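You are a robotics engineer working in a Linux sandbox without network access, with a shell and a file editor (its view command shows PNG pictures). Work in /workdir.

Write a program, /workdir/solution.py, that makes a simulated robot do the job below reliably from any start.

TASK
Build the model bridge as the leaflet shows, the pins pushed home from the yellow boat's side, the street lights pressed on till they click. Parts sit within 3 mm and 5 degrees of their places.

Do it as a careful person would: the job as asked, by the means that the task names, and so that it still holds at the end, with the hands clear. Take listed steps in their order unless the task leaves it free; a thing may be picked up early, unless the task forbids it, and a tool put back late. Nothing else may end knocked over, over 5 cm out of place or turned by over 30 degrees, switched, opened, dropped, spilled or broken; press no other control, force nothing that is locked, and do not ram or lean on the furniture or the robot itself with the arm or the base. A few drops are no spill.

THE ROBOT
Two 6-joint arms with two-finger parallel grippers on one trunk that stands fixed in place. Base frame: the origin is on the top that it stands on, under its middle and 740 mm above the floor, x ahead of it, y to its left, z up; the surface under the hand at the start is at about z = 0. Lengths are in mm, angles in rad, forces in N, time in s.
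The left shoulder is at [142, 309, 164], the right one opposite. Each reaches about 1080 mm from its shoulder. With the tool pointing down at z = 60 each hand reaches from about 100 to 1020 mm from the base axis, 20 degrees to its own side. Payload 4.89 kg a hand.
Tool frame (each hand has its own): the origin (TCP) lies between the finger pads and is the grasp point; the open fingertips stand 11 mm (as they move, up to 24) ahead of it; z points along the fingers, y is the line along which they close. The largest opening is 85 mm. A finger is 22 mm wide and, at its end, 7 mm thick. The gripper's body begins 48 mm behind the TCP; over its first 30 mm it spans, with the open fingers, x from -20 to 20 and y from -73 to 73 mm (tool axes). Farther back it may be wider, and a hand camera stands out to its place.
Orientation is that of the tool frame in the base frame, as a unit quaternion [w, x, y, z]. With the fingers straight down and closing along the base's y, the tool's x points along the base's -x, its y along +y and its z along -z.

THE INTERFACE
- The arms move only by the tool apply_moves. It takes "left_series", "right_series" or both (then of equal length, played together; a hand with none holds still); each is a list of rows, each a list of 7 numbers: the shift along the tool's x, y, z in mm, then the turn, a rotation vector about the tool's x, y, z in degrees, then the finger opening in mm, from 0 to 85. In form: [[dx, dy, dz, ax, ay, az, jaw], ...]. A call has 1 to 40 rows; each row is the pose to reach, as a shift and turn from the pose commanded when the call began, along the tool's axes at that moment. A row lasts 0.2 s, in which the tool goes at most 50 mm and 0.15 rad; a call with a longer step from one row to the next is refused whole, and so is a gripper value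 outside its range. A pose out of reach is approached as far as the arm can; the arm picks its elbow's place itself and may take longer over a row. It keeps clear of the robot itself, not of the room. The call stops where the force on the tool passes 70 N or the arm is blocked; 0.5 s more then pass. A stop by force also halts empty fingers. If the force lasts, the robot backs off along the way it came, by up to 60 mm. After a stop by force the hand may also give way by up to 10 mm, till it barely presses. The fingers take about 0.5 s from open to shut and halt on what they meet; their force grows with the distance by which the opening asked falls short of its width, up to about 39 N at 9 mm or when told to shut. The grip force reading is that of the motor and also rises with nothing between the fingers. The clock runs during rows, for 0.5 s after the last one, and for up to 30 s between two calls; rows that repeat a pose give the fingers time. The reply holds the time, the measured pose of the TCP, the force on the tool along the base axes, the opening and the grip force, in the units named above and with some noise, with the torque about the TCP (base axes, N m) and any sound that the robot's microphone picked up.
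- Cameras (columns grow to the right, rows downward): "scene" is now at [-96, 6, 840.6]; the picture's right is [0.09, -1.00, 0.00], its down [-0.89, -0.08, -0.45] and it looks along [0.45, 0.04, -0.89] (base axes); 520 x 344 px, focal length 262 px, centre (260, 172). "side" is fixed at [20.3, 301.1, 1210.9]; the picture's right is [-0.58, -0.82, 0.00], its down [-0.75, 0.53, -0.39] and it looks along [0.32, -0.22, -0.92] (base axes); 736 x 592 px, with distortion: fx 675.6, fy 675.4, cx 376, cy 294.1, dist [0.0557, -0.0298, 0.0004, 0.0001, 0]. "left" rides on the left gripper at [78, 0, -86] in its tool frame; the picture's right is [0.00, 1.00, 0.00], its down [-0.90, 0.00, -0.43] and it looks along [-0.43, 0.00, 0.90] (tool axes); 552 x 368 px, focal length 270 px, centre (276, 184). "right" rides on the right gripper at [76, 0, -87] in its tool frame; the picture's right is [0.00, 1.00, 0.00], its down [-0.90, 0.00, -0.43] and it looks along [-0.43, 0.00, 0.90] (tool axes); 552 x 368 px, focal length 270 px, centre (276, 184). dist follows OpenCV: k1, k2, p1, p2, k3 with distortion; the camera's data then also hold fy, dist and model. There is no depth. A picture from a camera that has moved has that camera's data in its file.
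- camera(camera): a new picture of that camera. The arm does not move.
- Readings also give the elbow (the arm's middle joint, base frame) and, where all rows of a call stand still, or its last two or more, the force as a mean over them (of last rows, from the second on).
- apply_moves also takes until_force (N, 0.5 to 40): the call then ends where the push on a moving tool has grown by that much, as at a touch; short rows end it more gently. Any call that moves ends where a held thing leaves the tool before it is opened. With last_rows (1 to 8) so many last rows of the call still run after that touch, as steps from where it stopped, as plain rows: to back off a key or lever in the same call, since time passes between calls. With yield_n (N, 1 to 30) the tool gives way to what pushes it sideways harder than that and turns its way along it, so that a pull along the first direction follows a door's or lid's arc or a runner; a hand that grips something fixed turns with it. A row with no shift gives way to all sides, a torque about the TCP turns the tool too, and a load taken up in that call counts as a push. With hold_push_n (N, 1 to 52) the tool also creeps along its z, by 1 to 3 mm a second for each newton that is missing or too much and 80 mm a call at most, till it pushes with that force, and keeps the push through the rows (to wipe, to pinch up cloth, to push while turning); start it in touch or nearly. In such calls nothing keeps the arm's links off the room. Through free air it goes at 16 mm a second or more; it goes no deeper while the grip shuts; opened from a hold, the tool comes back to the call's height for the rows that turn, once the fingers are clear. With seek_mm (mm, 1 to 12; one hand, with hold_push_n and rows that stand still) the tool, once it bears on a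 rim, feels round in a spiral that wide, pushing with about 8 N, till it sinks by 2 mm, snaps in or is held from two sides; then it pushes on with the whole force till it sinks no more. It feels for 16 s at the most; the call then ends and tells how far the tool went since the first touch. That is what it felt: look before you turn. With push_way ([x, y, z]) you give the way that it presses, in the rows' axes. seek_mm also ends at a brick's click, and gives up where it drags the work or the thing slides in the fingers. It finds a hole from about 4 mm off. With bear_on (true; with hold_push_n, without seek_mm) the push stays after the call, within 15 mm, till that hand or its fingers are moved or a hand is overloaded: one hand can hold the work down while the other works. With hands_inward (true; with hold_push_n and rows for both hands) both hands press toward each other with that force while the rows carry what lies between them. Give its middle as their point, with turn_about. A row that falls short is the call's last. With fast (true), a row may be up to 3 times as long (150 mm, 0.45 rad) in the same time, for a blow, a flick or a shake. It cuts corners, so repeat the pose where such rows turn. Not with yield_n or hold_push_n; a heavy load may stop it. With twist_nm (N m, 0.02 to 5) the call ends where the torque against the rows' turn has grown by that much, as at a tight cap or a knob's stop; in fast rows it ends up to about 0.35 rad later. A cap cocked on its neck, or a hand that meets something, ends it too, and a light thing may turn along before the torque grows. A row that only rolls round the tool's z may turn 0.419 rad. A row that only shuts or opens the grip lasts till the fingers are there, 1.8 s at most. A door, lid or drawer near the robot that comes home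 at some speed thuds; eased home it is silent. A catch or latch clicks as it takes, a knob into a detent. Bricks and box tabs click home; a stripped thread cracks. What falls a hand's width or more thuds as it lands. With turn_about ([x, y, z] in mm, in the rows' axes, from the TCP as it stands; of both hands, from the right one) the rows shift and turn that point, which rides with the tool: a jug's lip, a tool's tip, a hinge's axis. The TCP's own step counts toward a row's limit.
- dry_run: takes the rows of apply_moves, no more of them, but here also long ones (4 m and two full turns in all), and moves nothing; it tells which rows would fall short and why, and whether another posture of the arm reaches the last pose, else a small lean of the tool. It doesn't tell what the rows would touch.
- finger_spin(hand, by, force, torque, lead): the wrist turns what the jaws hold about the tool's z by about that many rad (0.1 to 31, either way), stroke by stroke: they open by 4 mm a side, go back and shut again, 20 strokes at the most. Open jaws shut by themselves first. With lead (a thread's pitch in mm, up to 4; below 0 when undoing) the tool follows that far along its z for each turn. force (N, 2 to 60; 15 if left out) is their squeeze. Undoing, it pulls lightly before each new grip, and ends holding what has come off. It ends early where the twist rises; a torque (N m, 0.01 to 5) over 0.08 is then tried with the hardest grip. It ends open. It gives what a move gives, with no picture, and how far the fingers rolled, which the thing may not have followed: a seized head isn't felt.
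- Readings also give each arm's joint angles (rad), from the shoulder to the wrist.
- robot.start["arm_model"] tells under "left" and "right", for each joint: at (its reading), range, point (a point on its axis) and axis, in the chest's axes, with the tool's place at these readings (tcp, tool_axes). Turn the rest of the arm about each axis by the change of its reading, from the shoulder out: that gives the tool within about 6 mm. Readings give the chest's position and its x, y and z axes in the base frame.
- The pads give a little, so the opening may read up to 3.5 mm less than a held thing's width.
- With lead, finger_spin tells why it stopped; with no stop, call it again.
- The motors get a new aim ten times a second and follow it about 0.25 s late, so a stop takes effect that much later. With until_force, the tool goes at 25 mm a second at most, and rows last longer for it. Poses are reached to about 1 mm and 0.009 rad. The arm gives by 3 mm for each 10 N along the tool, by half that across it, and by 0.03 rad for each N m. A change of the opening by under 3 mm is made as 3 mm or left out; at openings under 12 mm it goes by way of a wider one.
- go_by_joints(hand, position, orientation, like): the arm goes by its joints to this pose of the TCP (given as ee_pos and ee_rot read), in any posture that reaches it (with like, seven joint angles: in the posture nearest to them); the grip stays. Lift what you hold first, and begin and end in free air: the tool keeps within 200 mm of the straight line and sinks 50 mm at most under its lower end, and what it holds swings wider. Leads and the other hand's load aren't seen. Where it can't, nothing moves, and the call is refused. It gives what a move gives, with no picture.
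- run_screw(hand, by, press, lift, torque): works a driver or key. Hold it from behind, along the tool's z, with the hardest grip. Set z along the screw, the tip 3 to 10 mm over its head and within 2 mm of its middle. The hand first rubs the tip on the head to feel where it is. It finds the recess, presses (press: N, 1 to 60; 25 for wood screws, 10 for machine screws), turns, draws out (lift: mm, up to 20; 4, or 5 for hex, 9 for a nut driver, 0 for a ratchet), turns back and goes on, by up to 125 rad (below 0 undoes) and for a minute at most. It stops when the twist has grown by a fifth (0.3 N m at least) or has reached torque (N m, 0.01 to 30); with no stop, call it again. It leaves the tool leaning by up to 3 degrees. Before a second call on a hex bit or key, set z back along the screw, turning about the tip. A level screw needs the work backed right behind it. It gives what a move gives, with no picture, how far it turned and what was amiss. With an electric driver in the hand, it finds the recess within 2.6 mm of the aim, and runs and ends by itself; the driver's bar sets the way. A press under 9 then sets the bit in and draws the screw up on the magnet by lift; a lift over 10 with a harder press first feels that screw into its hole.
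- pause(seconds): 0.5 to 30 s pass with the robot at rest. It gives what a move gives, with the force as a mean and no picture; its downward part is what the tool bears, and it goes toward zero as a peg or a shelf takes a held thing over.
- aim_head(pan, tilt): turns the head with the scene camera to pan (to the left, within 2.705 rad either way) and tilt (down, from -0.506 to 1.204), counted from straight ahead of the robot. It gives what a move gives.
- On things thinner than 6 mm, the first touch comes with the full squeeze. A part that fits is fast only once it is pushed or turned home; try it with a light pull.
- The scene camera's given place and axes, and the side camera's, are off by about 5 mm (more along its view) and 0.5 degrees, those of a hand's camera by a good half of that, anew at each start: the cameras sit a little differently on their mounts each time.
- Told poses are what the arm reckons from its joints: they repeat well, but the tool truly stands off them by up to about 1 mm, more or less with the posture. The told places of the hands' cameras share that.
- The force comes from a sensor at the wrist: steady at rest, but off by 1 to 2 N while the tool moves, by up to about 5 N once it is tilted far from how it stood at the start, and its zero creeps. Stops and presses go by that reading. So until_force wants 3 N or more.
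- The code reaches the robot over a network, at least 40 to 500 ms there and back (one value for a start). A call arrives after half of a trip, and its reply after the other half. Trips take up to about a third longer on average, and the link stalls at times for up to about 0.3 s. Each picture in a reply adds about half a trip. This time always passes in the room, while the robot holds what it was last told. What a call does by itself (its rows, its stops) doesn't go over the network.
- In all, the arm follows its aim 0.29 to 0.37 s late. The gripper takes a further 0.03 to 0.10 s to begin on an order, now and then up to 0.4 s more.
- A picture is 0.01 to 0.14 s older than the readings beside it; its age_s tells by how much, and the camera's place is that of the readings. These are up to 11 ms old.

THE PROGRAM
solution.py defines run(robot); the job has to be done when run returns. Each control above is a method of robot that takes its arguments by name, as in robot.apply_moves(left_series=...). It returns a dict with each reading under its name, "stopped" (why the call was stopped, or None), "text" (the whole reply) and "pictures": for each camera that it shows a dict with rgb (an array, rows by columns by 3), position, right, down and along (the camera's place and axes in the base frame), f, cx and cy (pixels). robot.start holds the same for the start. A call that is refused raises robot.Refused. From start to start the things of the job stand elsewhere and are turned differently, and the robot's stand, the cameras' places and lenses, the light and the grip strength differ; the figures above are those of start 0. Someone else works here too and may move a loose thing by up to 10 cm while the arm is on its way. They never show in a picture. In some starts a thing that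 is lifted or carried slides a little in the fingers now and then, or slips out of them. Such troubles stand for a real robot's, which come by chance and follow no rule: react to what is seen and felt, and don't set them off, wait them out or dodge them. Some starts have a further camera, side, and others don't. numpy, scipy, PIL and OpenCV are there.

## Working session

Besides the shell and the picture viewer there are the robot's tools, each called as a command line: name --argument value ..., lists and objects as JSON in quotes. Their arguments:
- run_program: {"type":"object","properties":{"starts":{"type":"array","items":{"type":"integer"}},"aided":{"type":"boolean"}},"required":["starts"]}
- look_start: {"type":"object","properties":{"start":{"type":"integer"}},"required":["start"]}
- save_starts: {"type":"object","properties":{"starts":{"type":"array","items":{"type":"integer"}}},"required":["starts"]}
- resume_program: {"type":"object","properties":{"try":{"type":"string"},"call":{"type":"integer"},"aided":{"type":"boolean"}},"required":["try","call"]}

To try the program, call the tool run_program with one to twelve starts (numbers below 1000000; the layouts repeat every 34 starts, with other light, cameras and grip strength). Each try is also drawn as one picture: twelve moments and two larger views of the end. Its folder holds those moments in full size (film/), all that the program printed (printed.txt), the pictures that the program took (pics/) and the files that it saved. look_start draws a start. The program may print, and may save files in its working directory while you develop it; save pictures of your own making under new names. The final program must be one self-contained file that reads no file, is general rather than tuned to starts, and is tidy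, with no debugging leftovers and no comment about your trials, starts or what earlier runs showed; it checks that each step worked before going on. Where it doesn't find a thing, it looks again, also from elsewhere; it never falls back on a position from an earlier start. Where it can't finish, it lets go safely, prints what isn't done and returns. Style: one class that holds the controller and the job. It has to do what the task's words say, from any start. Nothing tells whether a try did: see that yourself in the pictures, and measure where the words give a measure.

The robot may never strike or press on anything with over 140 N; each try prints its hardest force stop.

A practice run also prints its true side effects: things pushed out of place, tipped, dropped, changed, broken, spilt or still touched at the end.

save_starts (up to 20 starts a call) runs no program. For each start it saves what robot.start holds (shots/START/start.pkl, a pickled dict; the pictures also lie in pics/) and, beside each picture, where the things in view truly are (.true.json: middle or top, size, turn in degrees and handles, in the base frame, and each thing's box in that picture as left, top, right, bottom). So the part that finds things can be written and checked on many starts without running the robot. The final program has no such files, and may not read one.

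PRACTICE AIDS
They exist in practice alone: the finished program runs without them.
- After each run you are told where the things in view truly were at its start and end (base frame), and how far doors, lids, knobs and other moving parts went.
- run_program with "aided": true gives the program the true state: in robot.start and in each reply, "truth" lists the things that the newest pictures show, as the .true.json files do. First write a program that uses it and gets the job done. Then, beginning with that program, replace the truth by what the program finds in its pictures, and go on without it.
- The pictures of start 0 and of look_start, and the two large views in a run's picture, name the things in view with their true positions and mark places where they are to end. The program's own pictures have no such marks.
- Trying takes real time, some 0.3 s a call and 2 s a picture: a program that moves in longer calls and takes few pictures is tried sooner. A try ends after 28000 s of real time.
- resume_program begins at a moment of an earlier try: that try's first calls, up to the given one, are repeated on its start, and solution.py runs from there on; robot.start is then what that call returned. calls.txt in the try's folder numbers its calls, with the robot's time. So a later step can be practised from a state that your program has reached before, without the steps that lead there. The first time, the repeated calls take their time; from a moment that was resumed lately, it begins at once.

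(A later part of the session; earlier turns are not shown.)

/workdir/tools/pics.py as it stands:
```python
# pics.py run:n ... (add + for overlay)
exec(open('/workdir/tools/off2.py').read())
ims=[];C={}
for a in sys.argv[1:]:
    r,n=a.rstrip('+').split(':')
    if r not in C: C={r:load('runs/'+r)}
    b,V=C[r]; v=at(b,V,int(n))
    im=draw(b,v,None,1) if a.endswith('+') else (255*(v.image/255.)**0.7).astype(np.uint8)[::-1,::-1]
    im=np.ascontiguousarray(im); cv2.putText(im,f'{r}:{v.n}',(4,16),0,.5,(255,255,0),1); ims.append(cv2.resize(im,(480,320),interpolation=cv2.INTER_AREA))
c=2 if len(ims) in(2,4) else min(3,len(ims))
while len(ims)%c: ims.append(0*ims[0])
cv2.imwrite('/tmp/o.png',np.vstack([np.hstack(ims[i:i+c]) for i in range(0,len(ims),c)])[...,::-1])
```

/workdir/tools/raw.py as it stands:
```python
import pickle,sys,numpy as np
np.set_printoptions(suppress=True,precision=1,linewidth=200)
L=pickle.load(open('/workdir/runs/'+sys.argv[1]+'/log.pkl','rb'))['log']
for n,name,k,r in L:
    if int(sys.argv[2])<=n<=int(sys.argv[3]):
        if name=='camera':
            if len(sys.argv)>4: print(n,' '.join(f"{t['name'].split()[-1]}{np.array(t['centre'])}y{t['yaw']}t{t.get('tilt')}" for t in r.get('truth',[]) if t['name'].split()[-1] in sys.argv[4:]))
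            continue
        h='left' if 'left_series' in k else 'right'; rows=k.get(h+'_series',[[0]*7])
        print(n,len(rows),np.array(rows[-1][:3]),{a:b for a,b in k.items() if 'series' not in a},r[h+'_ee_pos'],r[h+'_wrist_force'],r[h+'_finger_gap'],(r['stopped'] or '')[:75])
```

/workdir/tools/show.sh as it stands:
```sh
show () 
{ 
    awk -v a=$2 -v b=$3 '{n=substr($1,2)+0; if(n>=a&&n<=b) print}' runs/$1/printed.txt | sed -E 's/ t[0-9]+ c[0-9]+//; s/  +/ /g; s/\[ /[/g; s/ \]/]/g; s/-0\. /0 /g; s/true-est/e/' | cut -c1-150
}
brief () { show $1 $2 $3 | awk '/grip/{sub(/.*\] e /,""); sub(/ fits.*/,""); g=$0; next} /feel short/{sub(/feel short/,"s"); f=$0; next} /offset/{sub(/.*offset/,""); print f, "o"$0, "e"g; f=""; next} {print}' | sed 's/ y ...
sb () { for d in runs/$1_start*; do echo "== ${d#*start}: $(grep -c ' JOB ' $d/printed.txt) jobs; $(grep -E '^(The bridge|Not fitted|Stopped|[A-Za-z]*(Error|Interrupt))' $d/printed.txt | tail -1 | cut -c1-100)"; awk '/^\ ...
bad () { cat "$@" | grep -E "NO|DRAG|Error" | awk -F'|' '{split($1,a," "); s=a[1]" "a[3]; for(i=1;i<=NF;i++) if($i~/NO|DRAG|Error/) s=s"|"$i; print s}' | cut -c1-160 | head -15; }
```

run_program --starts '[151,121,122,123,124,125,126,128,129,130,131,132]' --aided true

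```text
start 151: the program ran to its end; ended at 1072 s after 597 calls; force stops 0; side effects: none; picture: runs/034_start151/film.png
truly, at the start (base frame, mm): grey pier middle [111.0, 173.0, 24.0], turned -34.0 degrees; grey pier middle [371.0, 509.0, 24.0], turned 97.0 degrees; black road deck middle [472.0, 42.0, 9.0], turned -92.0 degrees; red truss middle [510.0, 344.0, 52.0], turned -96.0 degrees; red truss middle [463.0, 349.0, 52.0], turned -96.0 degrees; yellow-headed pin middle [530.0, -356.0, 7.0], turned 76.0 degrees; yellow-headed pin middle [581.0, -466.0, 7.0], turned 176.0 degrees; white cross brace middle [653.0, -290.0, 9.0], turned -38.0 degrees; white cross brace middle [162.0, -57.0, 9.0], turned -6.0 degrees; white cross brace middle [411.0, -299.0, 9.0], turned -53.0 degrees; black ramp middle [451.0, -146.0, 22.0], turned -90.0 degrees; black ramp middle [539.0, -141.0, 22.0], turned -87.0 degrees; green street light middle [354.0, 357.0, 44.0], turned 61.0 degrees; green street light middle [278.0, 399.0, 44.0], turned 114.0 degrees; green street light middle [290.0, -420.0, 44.0], turned 125.0 degrees; green street light middle [392.0, -429.0, 44.0], turned 105.0 degrees
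truly, at the end (base frame, mm): grey pier middle [315.0, 109.0, 40.0], turned 90.0 degrees; grey pier middle [315.0, -80.0, 40.0], turned 90.0 degrees; black road deck middle [315.0, 14.0, 51.0], turned -90.0 degrees; red truss middle [286.0, 15.0, 80.0], turned 90.0 degrees; red truss middle [345.0, 15.0, 80.0], turned 90.0 degrees; yellow-headed pin middle [308.0, 15.0, 51.0], turned -90.0 degrees; yellow-headed pin middle [308.0, 61.0, 51.0], turned -90.0 degrees; yellow-headed pin middle [308.0, -31.0, 51.0], turned -90.0 degrees; white cross brace middle [316.0, 82.0, 123.0], turned -90.0 degrees; white cross brace middle [316.0, -53.0, 123.0], turned -90.0 degrees; white cross brace middle [315.0, 15.0, 123.0], turned -90.0 degrees; black ramp middle [315.0, -147.0, 38.0], turned -90.0 degrees; black ramp middle [315.0, 175.0, 38.0], turned 90.0 degrees; green street light middle [371.0, 187.0, 60.0], turned -176.0 degrees; green street light middle [257.0, 187.0, 60.0], turned -169.0 degrees; green street light middle [258.0, -157.0, 60.0], turned 128.0 degrees

start 121: the program ran to its end; ended at 1230 s after 657 calls; force stops 0; side effects: none; picture: runs/034_start121/film.png
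truly, at the start (base frame, mm): grey pier middle [660.0, 389.0, 24.0], turned 79.0 degrees; grey pier middle [195.0, 450.0, 24.0], turned -2.0 degrees; black road deck middle [479.0, 131.0, 9.0], turned -89.0 degrees; red truss middle [481.0, 426.0, 52.0], turned -95.0 degrees; red truss middle [434.0, 430.0, 52.0], turned -95.0 degrees; yellow-headed pin middle [464.0, -320.0, 7.0], turned -168.0 degrees; yellow-headed pin middle [527.0, -210.0, 7.0], turned -173.0 degrees; yellow-headed pin middle [417.0, -170.0, 7.0], turned 58.0 degrees; white cross brace middle [458.0, -43.0, 9.0], turned 156.0 degrees; white cross brace middle [579.0, -398.0, 9.0], turned 78.0 degrees; white cross brace middle [111.0, -93.0, 9.0], turned 44.0 degrees; black ramp middle [533.0, -50.0, 22.0], turned -88.0 degrees; black ramp middle [615.0, -285.0, 22.0], turned -21.0 degrees; green street light middle [201.0, 553.0, 44.0], turned 79.0 degrees; green street light middle [306.0, 581.0, 44.0], turned 61.0 degrees; green street light middle [293.0, -317.0, 44.0], turned 105.0 degrees
truly, at the end (base frame, mm): grey pier middle [315.0, 210.0, 40.0], turned -90.0 degrees; grey pier middle [316.0, 20.0, 40.0], turned -90.0 degrees; black road deck middle [316.0, 115.0, 51.0], turned -90.0 degrees; red truss middle [286.0, 115.0, 80.0], turned 90.0 degrees; red truss middle [345.0, 115.0, 80.0], turned -90.0 degrees; yellow-headed pin middle [308.0, 115.0, 51.0], turned -90.0 degrees; yellow-headed pin middle [308.0, 69.0, 51.0], turned -90.0 degrees; yellow-headed pin middle [308.0, 161.0, 51.0], turned -90.0 degrees; white cross brace middle [316.0, 47.0, 123.0], turned 90.0 degrees; white cross brace middle [315.0, 183.0, 123.0], turned 90.0 degrees; white cross brace middle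 [316.0, 115.0, 123.0], turned -90.0 degrees; black ramp middle [315.0, -46.0, 38.0], turned -90.0 degrees; black ramp middle [315.0, 277.0, 38.0], turned 90.0 degrees; green street light middle [258.0, 287.0, 60.0], turned 12.0 degrees; green street light middle [372.0, 287.0, 60.0], turned 160.0 degrees; green street light middle [258.0, -57.0, 60.0], turned 0.0 degrees

start 122: the program ran to its end; ended at 1652 s after 696 calls; force stops 0; side effects: none; picture: runs/034_start122/film.png
truly, at the start (base frame, mm): grey pier middle [320.0, 416.0, 24.0], turned -105.0 degrees; grey pier middle [178.0, 267.0, 24.0], turned -110.0 degrees; black road deck middle [484.0, -19.0, 9.0], turned -86.0 degrees; red truss middle [524.0, 260.0, 52.0], turned -77.0 degrees; red truss middle [477.0, 249.0, 52.0], turned -77.0 degrees; yellow-headed pin middle [249.0, -395.0, 7.0], turned 12.0 degrees; yellow-headed pin middle [465.0, -612.0, 7.0], turned 137.0 degrees; yellow-headed pin middle [538.0, -501.0, 7.0], turned -116.0 degrees; white cross brace middle [418.0, -404.0, 9.0], turned -105.0 degrees; white cross brace middle [360.0, -588.0, 9.0], turned -124.0 degrees; white cross brace middle [645.0, -513.0, 9.0], turned -28.0 degrees; black ramp middle [441.0, -236.0, 22.0], turned -96.0 degrees; black ramp middle [523.0, -241.0, 22.0], turned -86.0 degrees; green street light middle [304.0, 232.0, 44.0], turned 73.0 degrees; green street light middle [403.0, 269.0, 44.0], turned 112.0 degrees; green street light middle [290.0, -576.0, 44.0], turned 109.0 degrees
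truly, at the end (base frame, mm): grey pier middle [316.0, 10.0, 40.0], turned -90.0 degrees; grey pier middle [315.0, -180.0, 40.0], turned -90.0 degrees; black road deck middle [316.0, -86.0, 51.0], turned -90.0 degrees; red truss middle [345.0, -85.0, 80.0], turned -90.0 degrees; red truss middle [286.0, -85.0, 80.0], turned -90.0 degrees; yellow-headed pin middle [308.0, -39.0, 51.0], turned -90.0 degrees; yellow-headed pin middle [308.0, -86.0, 51.0], turned -90.0 degrees; yellow-headed pin middle [308.0, -132.0, 51.0], turned -90.0 degrees; white cross brace middle [316.0, -153.0, 123.0], turned -90.0 degrees; white cross brace middle [315.0, -85.0, 123.0], turned -90.0 degrees; white cross brace middle [315.0, -18.0, 123.0], turned -90.0 degrees; black ramp middle [316.0, 76.0, 38.0], turned 90.0 degrees; black ramp middle [315.0, -247.0, 38.0], turned -90.0 degrees; green street light middle [259.0, 87.0, 60.0], turned -179.0 degrees; green street light middle [373.0, 87.0, 60.0], turned -140.0 degrees; green street light middle [258.0, -257.0, 60.0], turned 71.0 degrees

start 123: the program ran to its end; ended at 1158 s after 602 calls; force stops 0; side effects: none; picture: runs/034_start123/film.png
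truly, at the start (base frame, mm): grey pier middle [164.0, 327.0, 24.0], turned 9.0 degrees; grey pier middle [270.0, 429.0, 24.0], turned 2.0 degrees; black road deck middle [479.0, 132.0, 9.0], turned -95.0 degrees; red truss middle [512.0, 461.0, 52.0], turned -85.0 degrees; red truss middle [464.0, 457.0, 52.0], turned -85.0 degrees; yellow-headed pin middle [427.0, -233.0, 7.0], turned 71.0 degrees; yellow-headed pin middle [127.0, -186.0, 7.0], turned 16.0 degrees; yellow-headed pin middle [146.0, 108.0, 7.0], turned 52.0 degrees; white cross brace middle [522.0, -236.0, 9.0], turned 169.0 degrees; white cross brace middle [629.0, -213.0, 9.0], turned 31.0 degrees; white cross brace middle [643.0, -336.0, 9.0], turned -173.0 degrees; black ramp middle [455.0, -60.0, 22.0], turned -86.0 degrees; black ramp middle [538.0, -75.0, 22.0], turned -84.0 degrees; green street light middle [384.0, 490.0, 44.0], turned 51.0 degrees; green street light middle [326.0, 501.0, 44.0], turned 113.0 degrees; green street light middle [392.0, -323.0, 44.0], turned 117.0 degrees
truly, at the end (base frame, mm): grey pier middle [318.0, 18.0, 40.0], turned -89.0 degrees; grey pier middle [316.0, 207.0, 40.0], turned -89.0 degrees; black road deck middle [317.0, 112.0, 51.0], turned -89.0 degrees; red truss middle [287.0, 112.0, 80.0], turned 91.0 degrees; red truss middle [346.0, 113.0, 80.0], turned 91.0 degrees; yellow-headed pin middle [310.0, 66.0, 51.0], turned -89.0 degrees; yellow-headed pin middle [309.0, 159.0, 51.0], turned -89.0 degrees; yellow-headed pin middle [310.0, 112.0, 51.0], turned -89.0 degrees; white cross brace middle [318.0, 45.0, 123.0], turned 91.0 degrees; white cross brace middle [317.0, 112.0, 123.0], turned 91.0 degrees; white cross brace middle [316.0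, 180.0, 123.0], turned -89.0 degrees; black ramp middle [318.0, -49.0, 38.0], turned -89.0 degrees; black ramp middle [315.0, 273.0, 38.0], turned 91.0 degrees; green street light middle [372.0, 285.0, 60.0], turned 150.0 degrees; green street light middle [258.0, 284.0, 60.0], turned -174.0 degrees; green street light middle [375.0, -59.0, 60.0], turned 20.0 degrees

start 124: the program ran to its end; ended at 1186 s after 634 calls; force stops 0; side effects: none; picture: runs/034_start124/film.png
truly, at the start (base frame, mm): grey pier middle [86.0, 278.0, 24.0], turned 169.0 degrees; grey pier middle [199.0, 222.0, 24.0], turned 39.0 degrees; black road deck middle [548.0, 13.0, 9.0], turned -89.0 degrees; red truss middle [481.0, 190.0, 52.0], turned -88.0 degrees; red truss middle [433.0, 188.0, 52.0], turned -88.0 degrees; yellow-headed pin middle [141.0, -179.0, 7.0], turned 42.0 degrees; yellow-headed pin middle [80.0, -288.0, 7.0], turned 46.0 degrees; yellow-headed pin middle [527.0, -280.0, 7.0], turned 36.0 degrees; white cross brace middle [410.0, -589.0, 9.0], turned 68.0 degrees; white cross brace middle [417.0, -442.0, 9.0], turned 168.0 degrees; white cross brace middle [568.0, -566.0, 9.0], turned 10.0 degrees; black ramp middle [629.0, -403.0, 22.0], turned 14.0 degrees; black ramp middle [467.0, -107.0, 22.0], turned 88.0 degrees; green street light middle [258.0, 363.0, 44.0], turned 110.0 degrees; green street light middle [286.0, 305.0, 44.0], turned 122.0 degrees; green street light middle [466.0, -469.0, 44.0], turned 90.0 degrees
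truly, at the end (base frame, mm): grey pier middle [317.0, -180.0, 40.0], turned 90.0 degrees; grey pier middle [316.0, 10.0, 40.0], turned -90.0 degrees; black road deck middle [317.0, -85.0, 51.0], turned -90.0 degrees; red truss middle [346.0, -85.0, 80.0], turned -90.0 degrees; red truss middle [286.0, -85.0, 80.0], turned -90.0 degrees; yellow-headed pin middle [309.0, -85.0, 51.0], turned -90.0 degrees; yellow-headed pin middle [309.0, -39.0, 51.0], turned -90.0 degrees; yellow-headed pin middle [309.0, -131.0, 51.0], turned -90.0 degrees; white cross brace middle [317.0, -153.0, 123.0], turned 90.0 degrees; white cross brace middle [316.0, -17.0, 123.0], turned -90.0 degrees; white cross brace middle [316.0, -85.0, 123.0], turned 90.0 degrees; black ramp middle [315.0, 76.0, 38.0], turned 90.0 degrees; black ramp middle [317.0, -247.0, 38.0], turned -90.0 degrees; green street light middle [372.0, 87.0, 60.0], turned -137.0 degrees; green street light middle [258.0, 87.0, 60.0], turned -132.0 degrees; green street light middle [373.0, -257.0, 60.0], turned -19.0 degrees

start 125: the program ran to its end; ended at 1306 s after 597 calls; force stops 0; side effects: none; picture: runs/034_start125/film.png
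truly, at the start (base frame, mm): grey pier middle [267.0, 432.0, 24.0], turned 158.0 degrees; grey pier middle [145.0, 606.0, 24.0], turned 132.0 degrees; black road deck middle [439.0, 175.0, 9.0], turned -92.0 degrees; red truss middle [502.0, 446.0, 52.0], turned -73.0 degrees; red truss middle [456.0, 432.0, 52.0], turned -73.0 degrees; yellow-headed pin middle [465.0, -345.0, 7.0], turned -62.0 degrees; yellow-headed pin middle [345.0, -374.0, 7.0], turned -10.0 degrees; yellow-headed pin middle [177.0, -262.0, 7.0], turned 162.0 degrees; white cross brace middle [539.0, -182.0, 9.0], turned -132.0 degrees; white cross brace middle [647.0, -238.0, 9.0], turned -119.0 degrees; white cross brace middle [114.0, -98.0, 9.0], turned 64.0 degrees; black ramp middle [485.0, -27.0, 22.0], turned -47.0 degrees; black ramp middle [535.0, 130.0, 22.0], turned -81.0 degrees; green street light middle [228.0, 536.0, 44.0], turned 127.0 degrees; green street light middle [356.0, 500.0, 44.0], turned 122.0 degrees; green street light middle [464.0, -207.0, 44.0], turned 105.0 degrees
truly, at the end (base frame, mm): grey pier middle [315.0, 210.0, 40.0], turned -90.0 degrees; grey pier middle [315.0, 20.0, 40.0], turned 90.0 degrees; black road deck middle [315.0, 115.0, 51.0], turned -90.0 degrees; red truss middle [285.0, 115.0, 80.0], turned 90.0 degrees; red truss middle [345.0, 115.0, 80.0], turned 90.0 degrees; yellow-headed pin middle [307.0, 115.0, 51.0], turned -90.0 degrees; yellow-headed pin middle [308.0, 161.0, 51.0], turned -91.0 degrees; yellow-headed pin middle [307.0, 69.0, 51.0], turned -91.0 degrees; white cross brace middle [315.0, 115.0, 123.0], turned -90.0 degrees; white cross brace middle [315.0, 183.0, 123.0], turned -90.0 degrees; white cross brace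 middle [315.0, 47.0, 123.0], turned -90.0 degrees; black ramp middle [315.0, -46.0, 38.0], turned -90.0 degrees; black ramp middle [315.0, 276.0, 38.0], turned 90.0 degrees; green street light middle [258.0, 287.0, 60.0], turned 154.0 degrees; green street light middle [372.0, 287.0, 60.0], turned -139.0 degrees; green street light middle [372.0, -57.0, 60.0], turned -11.0 degrees

start 126: the program ran to its end; ended at 1270 s after 639 calls; force stops 0; side effects: none; picture: runs/034_start126/film.png
truly, at the start (base frame, mm): grey pier middle [566.0, 442.0, 24.0], turned -30.0 degrees; grey pier middle [212.0, 449.0, 24.0], turned -63.0 degrees; black road deck middle [484.0, 135.0, 9.0], turned -111.0 degrees; red truss middle [459.0, 504.0, 52.0], turned -93.0 degrees; red truss middle [411.0, 506.0, 52.0], turned -93.0 degrees; yellow-headed pin middle [354.0, -154.0, 13.0], turned -98.0 degrees; yellow-headed pin middle [101.0, -249.0, 7.0], turned 124.0 degrees; yellow-headed pin middle [289.0, -364.0, 7.0], turned -44.0 degrees; white cross brace middle [571.0, -345.0, 9.0], turned 174.0 degrees; white cross brace middle [669.0, -181.0, 9.0], turned 80.0 degrees; white cross brace middle [180.0, -153.0, 9.0], turned -132.0 degrees; black ramp middle [497.0, -61.0, 22.0], turned 70.0 degrees; black ramp middle [476.0, -190.0, 22.0], turned -166.0 degrees; green street light middle [308.0, 512.0, 44.0], turned 90.0 degrees; green street light middle [330.0, 561.0, 44.0], turned 94.0 degrees; green street light middle [407.0, -353.0, 44.0], turned 51.0 degrees
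truly, at the end (base frame, mm): grey pier middle [315.0, 210.0, 40.0], turned -90.0 degrees; grey pier middle [315.0, 20.0, 40.0], turned 90.0 degrees; black road deck middle [316.0, 114.0, 51.0], turned 90.0 degrees; red truss middle [285.0, 115.0, 80.0], turned 90.0 degrees; red truss middle [345.0, 115.0, 80.0], turned 90.0 degrees; yellow-headed pin middle [308.0, 115.0, 51.0], turned -90.0 degrees; yellow-headed pin middle [308.0, 69.0, 51.0], turned -90.0 degrees; yellow-headed pin middle [308.0, 161.0, 51.0], turned -90.0 degrees; white cross brace middle [315.0, 115.0, 123.0], turned -90.0 degrees; white cross brace middle [315.0, 183.0, 123.0], turned 90.0 degrees; white cross brace middle [315.0, 47.0, 123.0], turned -90.0 degrees; black ramp middle [315.0, -47.0, 38.0], turned -90.0 degrees; black ramp middle [315.0, 276.0, 38.0], turned 90.0 degrees; green street light middle [258.0, 287.0, 60.0], turned 140.0 degrees; green street light middle [372.0, 287.0, 60.0], turned 149.0 degrees; green street light middle [258.0, -57.0, 60.0], turned -179.0 degrees

start 128: the program ran to its end; ended at 1249 s after 642 calls; force stops 0; side effects: none; picture: runs/034_start128/film.png
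truly, at the start (base frame, mm): grey pier middle [349.0, 420.0, 24.0], turned -65.0 degrees; grey pier middle [200.0, 425.0, 24.0], turned -169.0 degrees; black road deck middle [477.0, 143.0, 9.0], turned -108.0 degrees; red truss middle [503.0, 492.0, 52.0], turned -74.0 degrees; red truss middle [457.0, 479.0, 52.0], turned -74.0 degrees; yellow-headed pin middle [134.0, -211.0, 7.0], turned 164.0 degrees; yellow-headed pin middle [208.0, -385.0, 7.0], turned 150.0 degrees; yellow-headed pin middle [372.0, -405.0, 7.0], turned 169.0 degrees; white cross brace middle [305.0, -389.0, 9.0], turned -1.0 degrees; white cross brace middle [588.0, -343.0, 9.0], turned -174.0 degrees; white cross brace middle [462.0, -226.0, 9.0], turned -23.0 degrees; black ramp middle [464.0, -112.0, 22.0], turned 179.0 degrees; black ramp middle [607.0, -161.0, 22.0], turned 51.0 degrees; green street light middle [234.0, 513.0, 44.0], turned 122.0 degrees; green street light middle [318.0, 518.0, 44.0], turned 80.0 degrees; green street light middle [429.0, -337.0, 44.0], turned 95.0 degrees
truly, at the end (base frame, mm): grey pier middle [315.0, 210.0, 40.0], turned -90.0 degrees; grey pier middle [315.0, 20.0, 40.0], turned 90.0 degrees; black road deck middle [315.0, 115.0, 51.0], turned 90.0 degrees; red truss middle [285.0, 116.0, 80.0], turned 90.0 degrees; red truss middle [345.0, 116.0, 80.0], turned 90.0 degrees; yellow-headed pin middle [308.0, 70.0, 51.0], turned -90.0 degrees; yellow-headed pin middle [308.0, 116.0, 51.0], turned -90.0 degrees; yellow-headed pin middle [308.0, 161.0, 51.0], turned -90.0 degrees; white cross brace middle [315.0, 183.0, 123.0], turned 90.0 degrees; white cross brace middle [315.0, 116.0, 123.0], turned -90.0 degrees; white cross brace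 middle [316.0, 48.0, 123.0], turned -90.0 degrees; black ramp middle [315.0, -46.0, 38.0], turned -90.0 degrees; black ramp middle [315.0, 277.0, 38.0], turned 90.0 degrees; green street light middle [258.0, 287.0, 60.0], turned 167.0 degrees; green street light middle [372.0, 287.0, 60.0], turned -157.0 degrees; green street light middle [372.0, -57.0, 60.0], turned 157.0 degrees

start 129: the program ran to its end; ended at 1394 s after 632 calls; force stops 0; side effects: none; picture: runs/034_start129/film.png
truly, at the start (base frame, mm): grey pier middle [314.0, 321.0, 24.0], turned -69.0 degrees; grey pier middle [272.0, 518.0, 24.0], turned 161.0 degrees; black road deck middle [406.0, 72.0, 9.0], turned -88.0 degrees; red truss middle [487.0, 347.0, 52.0], turned -98.0 degrees; red truss middle [440.0, 354.0, 52.0], turned -98.0 degrees; yellow-headed pin middle [389.0, -226.0, 7.0], turned 160.0 degrees; yellow-headed pin middle [180.0, -316.0, 7.0], turned 169.0 degrees; yellow-headed pin middle [504.0, -504.0, 7.0], turned -80.0 degrees; white cross brace middle [267.0, -499.0, 9.0], turned -128.0 degrees; white cross brace middle [355.0, -349.0, 9.0], turned -29.0 degrees; white cross brace middle [494.0, -349.0, 9.0], turned 149.0 degrees; black ramp middle [479.0, -98.0, 22.0], turned -90.0 degrees; black ramp middle [487.0, -237.0, 22.0], turned 180.0 degrees; green street light middle [360.0, 442.0, 44.0], turned 84.0 degrees; green street light middle [196.0, 392.0, 44.0], turned 116.0 degrees; green street light middle [346.0, -449.0, 44.0], turned 80.0 degrees
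truly, at the end (base frame, mm): grey pier middle [265.0, 110.0, 40.0], turned -90.0 degrees; grey pier middle [265.0, -79.0, 40.0], turned 90.0 degrees; black road deck middle [266.0, 16.0, 51.0], turned -90.0 degrees; red truss middle [235.0, 16.0, 80.0], turned 90.0 degrees; red truss middle [295.0, 16.0, 80.0], turned 90.0 degrees; yellow-headed pin middle [258.0, 62.0, 51.0], turned -90.0 degrees; yellow-headed pin middle [258.0, -30.0, 51.0], turned -90.0 degrees; yellow-headed pin middle [258.0, 16.0, 51.0], turned -90.0 degrees; white cross brace middle [265.0, 83.0, 123.0], turned -90.0 degrees; white cross brace middle [266.0, -52.0, 123.0], turned -90.0 degrees; white cross brace middle [265.0, 16.0, 123.0], turned 90.0 degrees; black ramp middle [265.0, -145.0, 38.0], turned -90.0 degrees; black ramp middle [265.0, 177.0, 38.0], turned 90.0 degrees; green street light middle [322.0, 187.0, 60.0], turned 171.0 degrees; green street light middle [208.0, 187.0, 60.0], turned -165.0 degrees; green street light middle [322.0, -157.0, 60.0], turned -10.0 degrees

start 130: the program ran to its end; ended at 1349 s after 654 calls; force stops 0; side effects: none; picture: runs/034_start130/film.png
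truly, at the start (base frame, mm): grey pier middle [159.0, 305.0, 24.0], turned -98.0 degrees; grey pier middle [198.0, 528.0, 24.0], turned 36.0 degrees; black road deck middle [464.0, 194.0, 9.0], turned 89.0 degrees; red truss middle [533.0, 448.0, 52.0], turned -85.0 degrees; red truss middle [485.0, 445.0, 52.0], turned -85.0 degrees; yellow-headed pin middle [187.0, -141.0, 7.0], turned -81.0 degrees; yellow-headed pin middle [177.0, -267.0, 7.0], turned -12.0 degrees; yellow-headed pin middle [479.0, -370.0, 7.0], turned 139.0 degrees; white cross brace middle [407.0, -213.0, 9.0], turned -155.0 degrees; white cross brace middle [434.0, -15.0, 9.0], turned 4.0 degrees; white cross brace middle [658.0, -264.0, 9.0], turned 106.0 degrees; black ramp middle [545.0, -195.0, 22.0], turned -70.0 degrees; black ramp middle [514.0, -28.0, 22.0], turned 131.0 degrees; green street light middle [226.0, 449.0, 44.0], turned 77.0 degrees; green street light middle [359.0, 517.0, 44.0], turned 95.0 degrees; green street light middle [413.0, -318.0, 44.0], turned 99.0 degrees
truly, at the end (base frame, mm): grey pier middle [315.0, 20.0, 40.0], turned 90.0 degrees; grey pier middle [315.0, 209.0, 40.0], turned -90.0 degrees; black road deck middle [315.0, 114.0, 51.0], turned 90.0 degrees; red truss middle [285.0, 115.0, 80.0], turned 90.0 degrees; red truss middle [344.0, 114.0, 80.0], turned 90.0 degrees; yellow-headed pin middle [307.0, 69.0, 51.0], turned -90.0 degrees; yellow-headed pin middle [307.0, 161.0, 51.0], turned -90.0 degrees; yellow-headed pin middle [307.0, 115.0, 51.0], turned -90.0 degrees; white cross brace middle [315.0, 47.0, 123.0], turned -90.0 degrees; white cross brace middle [315.0, 115.0, 123.0], turned 90.0 degrees; white cross brace middle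 [315.0, 182.0, 123.0], turned 90.0 degrees; black ramp middle [315.0, -47.0, 38.0], turned -90.0 degrees; black ramp middle [315.0, 276.0, 38.0], turned 90.0 degrees; green street light middle [258.0, 287.0, 60.0], turned 143.0 degrees; green street light middle [372.0, 287.0, 60.0], turned -177.0 degrees; green street light middle [258.0, -57.0, 60.0], turned -139.0 degrees

start 131: the program ran to its end; ended at 1244 s after 652 calls; force stops 0; side effects: none; picture: runs/034_start131/film.png
truly, at the start (base frame, mm): grey pier middle [227.0, 300.0, 24.0], turned 144.0 degrees; grey pier middle [586.0, 350.0, 24.0], turned -28.0 degrees; black road deck middle [494.0, 68.0, 9.0], turned -113.0 degrees; red truss middle [483.0, 369.0, 52.0], turned -86.0 degrees; red truss middle [436.0, 366.0, 52.0], turned -86.0 degrees; yellow-headed pin middle [326.0, -301.0, 13.0], turned -80.0 degrees; yellow-headed pin middle [505.0, -270.0, 7.0], turned -116.0 degrees; yellow-headed pin middle [155.0, -236.0, 7.0], turned 67.0 degrees; white cross brace middle [263.0, -438.0, 9.0], turned 4.0 degrees; white cross brace middle [625.0, -304.0, 9.0], turned -132.0 degrees; white cross brace middle [416.0, -502.0, 9.0], turned 151.0 degrees; black ramp middle [452.0, -140.0, 22.0], turned 84.0 degrees; black ramp middle [541.0, -173.0, 22.0], turned -83.0 degrees; green street light middle [301.0, 423.0, 44.0], turned 78.0 degrees; green street light middle [245.0, 437.0, 44.0], turned 108.0 degrees; green street light middle [438.0, -342.0, 44.0], turned 70.0 degrees
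truly, at the end (base frame, mm): grey pier middle [316.0, -80.0, 40.0], turned 90.0 degrees; grey pier middle [315.0, 110.0, 40.0], turned -90.0 degrees; black road deck middle [316.0, 14.0, 51.0], turned -90.0 degrees; red truss middle [286.0, 15.0, 80.0], turned 90.0 degrees; red truss middle [345.0, 15.0, 80.0], turned 90.0 degrees; yellow-headed pin middle [308.0, 61.0, 51.0], turned -90.0 degrees; yellow-headed pin middle [308.0, -31.0, 51.0], turned -90.0 degrees; yellow-headed pin middle [308.0, 15.0, 51.0], turned -90.0 degrees; white cross brace middle [315.0, 82.0, 123.0], turned 90.0 degrees; white cross brace middle [316.0, -53.0, 123.0], turned -90.0 degrees; white cross brace middle [316.0, 15.0, 123.0], turned -90.0 degrees; black ramp middle [315.0, -147.0, 38.0], turned -90.0 degrees; black ramp middle [315.0, 176.0, 38.0], turned 90.0 degrees; green street light middle [258.0, 187.0, 60.0], turned 150.0 degrees; green street light middle [372.0, 187.0, 60.0], turned -153.0 degrees; green street light middle [372.0, -157.0, 60.0], turned -8.0 degrees

start 132: the program ran to its end; ended at 1224 s after 649 calls; force stops 0; side effects: none; picture: runs/034_start132/film.png
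truly, at the start (base frame, mm): grey pier middle [204.0, 401.0, 24.0], turned -157.0 degrees; grey pier middle [60.0, 162.0, 24.0], turned 52.0 degrees; black road deck middle [485.0, 79.0, 9.0], turned -111.0 degrees; red truss middle [462.0, 422.0, 52.0], turned -96.0 degrees; red truss middle [414.0, 427.0, 52.0], turned -96.0 degrees; yellow-headed pin middle [151.0, -61.0, 7.0], turned 43.0 degrees; yellow-headed pin middle [132.0, -303.0, 7.0], turned -167.0 degrees; yellow-headed pin middle [478.0, -291.0, 7.0], turned 4.0 degrees; white cross brace middle [312.0, -418.0, 9.0], turned -60.0 degrees; white cross brace middle [640.0, -337.0, 9.0], turned 137.0 degrees; white cross brace middle [557.0, -219.0, 9.0], turned -123.0 degrees; black ramp middle [444.0, -120.0, 22.0], turned -97.0 degrees; black ramp middle [526.0, -117.0, 22.0], turned -89.0 degrees; green street light middle [267.0, 394.0, 44.0], turned 72.0 degrees; green street light middle [247.0, 494.0, 44.0], turned 69.0 degrees; green street light middle [390.0, -276.0, 44.0], turned 118.0 degrees
truly, at the end (base frame, mm): grey pier middle [315.0, -30.0, 40.0], turned -90.0 degrees; grey pier middle [315.0, 160.0, 40.0], turned 90.0 degrees; black road deck middle [316.0, 64.0, 51.0], turned -90.0 degrees; red truss middle [285.0, 65.0, 80.0], turned 90.0 degrees; red truss middle [345.0, 64.0, 80.0], turned 90.0 degrees; yellow-headed pin middle [308.0, 111.0, 51.0], turned -90.0 degrees; yellow-headed pin middle [308.0, 65.0, 51.0], turned -90.0 degrees; yellow-headed pin middle [308.0, 18.0, 51.0], turned -90.0 degrees; white cross brace middle [315.0, 132.0, 123.0], turned -90.0 degrees; white cross brace middle [315.0, 65.0, 123.0], turned 90.0 degrees; white cross brace middle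 [316.0, -3.0, 123.0], turned -90.0 degrees; black ramp middle [315.0, -97.0, 38.0], turned -90.0 degrees; black ramp middle [315.0, 226.0, 38.0], turned 90.0 degrees; green street light middle [258.0, 237.0, 60.0], turned 143.0 degrees; green street light middle [372.0, 237.0, 60.0], turned 167.0 degrees; green street light middle [372.0, -107.0, 60.0], turned 36.0 degrees
```

```bash
cd /workdir; source tools/show.sh; sb 034; cp -r src v/src_034; for d in runs/034*; do echo -n "$(grep -c snap $d/printed.txt) "; done
```

```text
== 121: 20 jobs; The bridge is built.
   148 the truss slipped out of the fingers.
   [313 the pin slid in the fingers.
== 122: 21 jobs; The bridge is built.
   71 the pier slipped out of the fingers.
   [365 the pin slid in the fingers.
== 123: 18 jobs; The bridge is built.
   [196 moved
== 124: 18 jobs; The bridge is built.
== 125: 17 jobs; The bridge is built.
== 126: 21 jobs; The bridge is built.
   [98 moved
   [118 moved
   [235 moved
   [433 moved
== 128: 18 jobs; The bridge is built.
== 129: 18 jobs; The bridge is built.
   176 the truss slipped out of the fingers.
   [278 sits False pin
   [324 sits False pin
== 130: 19 jobs; The bridge is built.
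   [316 the fingers did not get hold of the brace.
== 131: 18 jobs; The bridge is built.
   [517 the street light slipped out of the fingers.
== 132: 19 jobs; The bridge is built.
   [69 moved
   425 the ramp slipped out of the fingers.
== 151: 18 jobs; The bridge is built.
4 4 4 4 4 4 4 4 4 4 4 4 
```

```bash
cd /workdir && export OMP_NUM_THREADS=1; source tools/show.sh; show 034_start130 296 345 | head -12; python tools/raw.py 034_start130 306 322 brace | cut -c1-200; echo; python tools/raw.py 030_start127 349 366 brace | cut -c1-200; echo; grep -E "FIND|search|picked False" runs/034_start126/printed.txt | sed -E 's/ t[0-9]+ c[0-9]+//; s/  +/ /g' | cut -c1-170
```

```text
[298] feel short -1.2 F [0.3 -1.7 -0.5]
[299] offset [1. 0.8 -0.4]
[301] home went 0.6 F 4.1
[304] sits True pin [0.9 0.5 0.1][0. 0.1 0.] 0.77 e [0.9 1.3 0.] yaw -0.0 tilt 0
[315] sits True pin [2.2 0.9 -0.4][0.1 0.6 -0.] 0.85 e [1.5 1.3 0.] yaw 0.0 tilt 0
[315] sits True pin [1.2 0.6 -0.2][0.1 0.2 0.2] 0.81 e [1.5 1.3 0.] yaw 0.0 tilt 0
[315] sits True pin [1.6 1.1 -0.4][0.1 0.9 0.1] 0.77 e [1.5 1.3 0.] yaw 0.0 tilt 0
[316] JOB brace right from [406.2 -213.2 0.][0. 0. 114.8] to place[0. -68. 114.][0. 0. 180.] grasp [0 0. 27.4][180. 0. 0.] room 10.0
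[336] FIND AGAIN [('brace', array([406.2, -213. , 0.]))]
[344] search brace 0.87 [441.7 -295.5 0.][0. 0. 113.9]
[345] JOB brace right from [441.7 -295.5 0.][0. 0. 113.9] to place[0. -68. 114.][0. 0. 180.] grasp [-21.6 0. 33.6][180. -30. 0.] room 3.0
306 3 [0. 0. 0.] {} [259.1, 2.2, 246.6] [0.7, 0.0, -0.2] 85.2 
307 brace[ 407. -213.    9.]y-155.0t0 brace[434. -15.   9.]y4.0t0 brace[ 658. -264.    9.]y106.0t0
308 23 [-36.2 -37.5  -3.4] {} [296.0, -34.5, 249.2] [-0.3, -0.1, -0.4] 85.2 
309 brace[ 407. -213.    9.]y-155.0t0 brace[434. -15.   9.]y4.0t0 brace[ 658. -264.    9.]y106.0t0
310 15 [-219.2    0.8   -0.8] {} [291.0, 184.1, 253.8] [0.3, -0.6, -0.1] 85.2 
311 brace[ 407. -213.    9.]y-155.0t0 brace[434. -15.   9.]y4.0t0 brace[ 658. -264.    9.]y106.0t0
312 24 [-18.8 -22.4   1.9] {} [313.3, 203.9, 252.6] [0.4, -0.1, -0.4] 85.2 
313 24 [-1.6 30.8  1.9] {} [335.1, 226.4, 250.8] [0.0, 0.1, 0.2] 85.2 
314 3 [ 0. -0.  0.] {} [335.1, 226.4, 250.8] [0.1, -0.1, 0.1] 85.2 
315 brace[ 407. -213.    9.]y-155.0t0 brace[434. -15.   9.]y4.0t0 brace[ 658. -264.    9.]y106.0t0
316 1 [0 0 0] {'seconds': 0.5} [-239.7, -426.8, 404.0] [-0.1, 1.2, 0.1] 34.4 
317 24 [   0.5  -39.3 -108.1] {} [335.0, 263.9, 359.9] [0.8, -0.3, -0.2] 85.2 
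318 13 [ 17.8   1.2 -41.1] {} [324.0, 276.5, 400.8] [-0.5, -0.4, -0.1] 85.2 
319 24 [540.   25.7   0.7] {} [-216.5, 292.3, 401.9] [0.6, -0.1, 0.2] 85.2 
320 9 [ 77.8 -98.    0.1] {} [-242.6, 415.3, 404.1] [0.0, -0.4, 0.3] 85.2 
321 24 [ 335.6 -425.     3.4] {} [244.7, -183.4, 396.2] [-0.6, 0.7, -0.2] 34.4 
322 9 [ -33.6 -121.2    0.6] {} [325.1, -280.1, 395.2] [-0.7, 0.6, 0.4] 34.4 

349 brace[ 148. -238.    9.]y-20.0t0 brace[318.  47. 147.]y-90.0t0 brace[125. -39.   9.]y167.0t0
350 2 [0.7 0.2 9.6] {} [316.2, 46.7, 154.5] [-0.2, 0.1, 0.7] 14.1 
351 2 [-0.6  0.4 -0.3] {} [317.5, 47.0, 154.5] [-0.4, 0.5, 0.6] 14.1 
352 2 [ 0.7  0.1 -0.3] {} [316.5, 47.6, 155.1] [0.1, -0.3, 0.3] 14.1 
353 6 [-0.1 -0.5 15.6] {'until_force': 4} [317.2, 47.1, 144.6] [-0.2, -0.4, 0.7] 14.1 stopped in row 6 (right hand): the force on the tool changed by as much as 
354 5 [ 0.  -0.   2.5] {} [317.3, 47.3, 142.2] [-0.1, 0.3, 0.5] 14.1 
355 1 [ 0.5 -0.2  2.7] {'until_force': 4} [316.4, 47.1, 140.6] [-0.1, 0.5, 1.4] 14.1 stopped in row 1 (right hand): the force on the tool changed by as much as 
356 brace[ 148. -238.    9.]y-20.0t0 brace[317.  47. 123.]y-90.0t0 brace[125. -39.   9.]y167.0t0
357 3 [0. 0. 0.] {} [316.5, 47.1, 140.6] [-0.1, 0.4, 0.9] 30.1 
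358 7 [ -0.1   0.4 -60. ] {} [316.6, 46.9, 201.0] [0.1, 0.1, -0.5] 30.1 
359 brace[ 148. -238.    9.]y-20.0t0 brace[319.  47. 123.]y-90.0t0 brace[125. -39.   9.]y167.0t0
360 1 [0 0 0] {'seconds': 0.5} [316.6, 46.9, 200.9] [0.0, 0.0, -0.3] 30.1 
361 20 [ -12.6 -326.  -200.3] {} [326.3, -278.9, 400.7] [0.1, 0.3, -0.1] 30.1 
362 24 [542.3 -22.8   0.6] {} [-216.0, -303.3, 402.6] [0.3, 0.6, 0.4] 30.1 
363 9 [78.1 98.4  0.1] {} [-238.8, -427.0, 402.3] [0.0, 0.2, 0.1] 30.1 
364 24 [336.1 423.7  -0.8] {} [244.8, 184.0, 401.7] [-0.6, 0.0, -0.2] 85.1 
365 9 [-33.5 121.1  -0.1] {} [324.7, 280.1, 402.8] [-0.9, -0.9, 0.3] 85.1 
366 3 [0. 0. 0.] {} [324.7, 280.1, 402.9] [-1.0, -0.8, 0.0] 85.1 

[50] search plate 0.46 [313.7 116.9 0. ][ 0. 0. -0.6]
[84] FIND AGAIN [('pier', array([211.5, 449. , 0. ])), ('street light', array([305.9, 513.8, 0. ]))]
[98] search street light 0.64 [306.4 512.9 0. ][ 0. 0. -80.3]
[98] search pier 0.56 [210.8 449.2 0. ][ 0. 0. -152.3]
[98] picked False moved [-0.1 1. 0. ][0. 0. 0.7] False gap 85.0
[104] FIND AGAIN [('pier', array([211.5, 449.1, 0. ])), ('street light', array([306.4, 512.9, 0. ]))]
[118] search street light 0.61 [306.4 512.7 0. ][ 0. 0. -79.2]
[118] search pier 0.53 [210.7 449.1 0. ][ 0. 0. -152.3]
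[118] picked False moved [0.1 0.1 0. ][0. 0. 0.] False gap 85.0
[220] FIND AGAIN [('pin', array([ 122.4, -232.6, 8.9])), ('pin', array([ 270. , -383.6, 8.9]))]
[235] search pin 0.69 [ 122.1 -233.1 8.9][ 0. 4.1 -146.5]
[235] search pin 0.68 [ 270.7 -380.9 8.9][ 0. 4.1 46.3]
[235] picked False moved [-45.4 203.5 -3.3][ 11.9 -0. -166. ] False gap 85.0
[425] FIND AGAIN [('ramp', array([ 476.5, -191.3, 0. ])), ('ramp', array([ 476.5, -191.3, 0. ]))]
[433] search ramp 0.82 [ 530.2 -232.1 0. ][ 0. 0. 104.1]
[433] picked False moved [-55.2 -42.6 -0. ][ 0. 0. -0.] False gap 85.0
```

```bash
cd /workdir && export OMP_NUM_THREADS=1; python tools/raw.py 034_start130 324 339 brace | sed 's/brace\[ *\(434\|658\)[^b]*//g' | cut -c1-150; python tools/pics.py 034_start126:84+ 034_start126:104+ 034_start126:220+ 034_start130:328+
```

```text
324 14 [-81.1  66.9 235.2] {} [404.5, -214.9, 159.6] [-0.2, 0.7, 0.4] 30.4 
325 brace[ 407. -213.    9.]y-155.0t0 
326 6 [ 0.8  2.2 87.2] {} [405.7, -213.4, 72.7] [-0.2, 0.5, 0.1] 30.4 
327 brace[ 407. -213.    9.]y-155.0t0 
328 3 [ 0.2  0.6 10.3] {} [406.5, -213.2, 62.6] [-0.5, 0.3, 0.4] 30.4 
329 2 [ 0.3 -0.2  0.2] {} [406.4, -213.2, 62.6] [-0.3, 0.2, 0.4] 30.4 
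330 8 [ 0.3 -0.3 35.2] {'until_force': 7} [405.6, -212.9, 26.2] [0.0, 0.5, -0.1] 30.4 
331 2 [-0.3  0.5 -1.2] {} [406.6, -212.4, 27.7] [-0.2, 0.1, 0.0] 30.4 
332 2 [-0.4 -0.6  0.3] {} [405.6, -213.7, 27.5] [-0.3, 0.6, -0.1] 30.4 
333 2 [0.4 0.8 0.1] {} [406.5, -212.7, 27.4] [-0.1, 0.3, -0.3] 30.4 
334 3 [0. 0. 0.] {} [406.5, -212.7, 27.4] [-0.3, 0.5, -0.3] 0.0 
335 3 [0. 0. 0.] {} [406.5, -212.7, 27.4] [-0.3, 0.5, -0.3] 30.0 
336 7 [ -0.    0.6 -60. ] {} [406.1, -212.4, 87.4] [-0.5, 1.0, -0.5] 30.0 
337 13 [  39.1   -2.5 -142.7] {} [387.5, -177.6, 229.4] [0.1, 0.5, -0.1] 30.0 
338 3 [0. 0. 0.] {} [387.5, -177.6, 229.9] [0.0, 0.4, -0.4] 85.2 
339 brace[ 442. -295.    9.]y-156.0t0 
```

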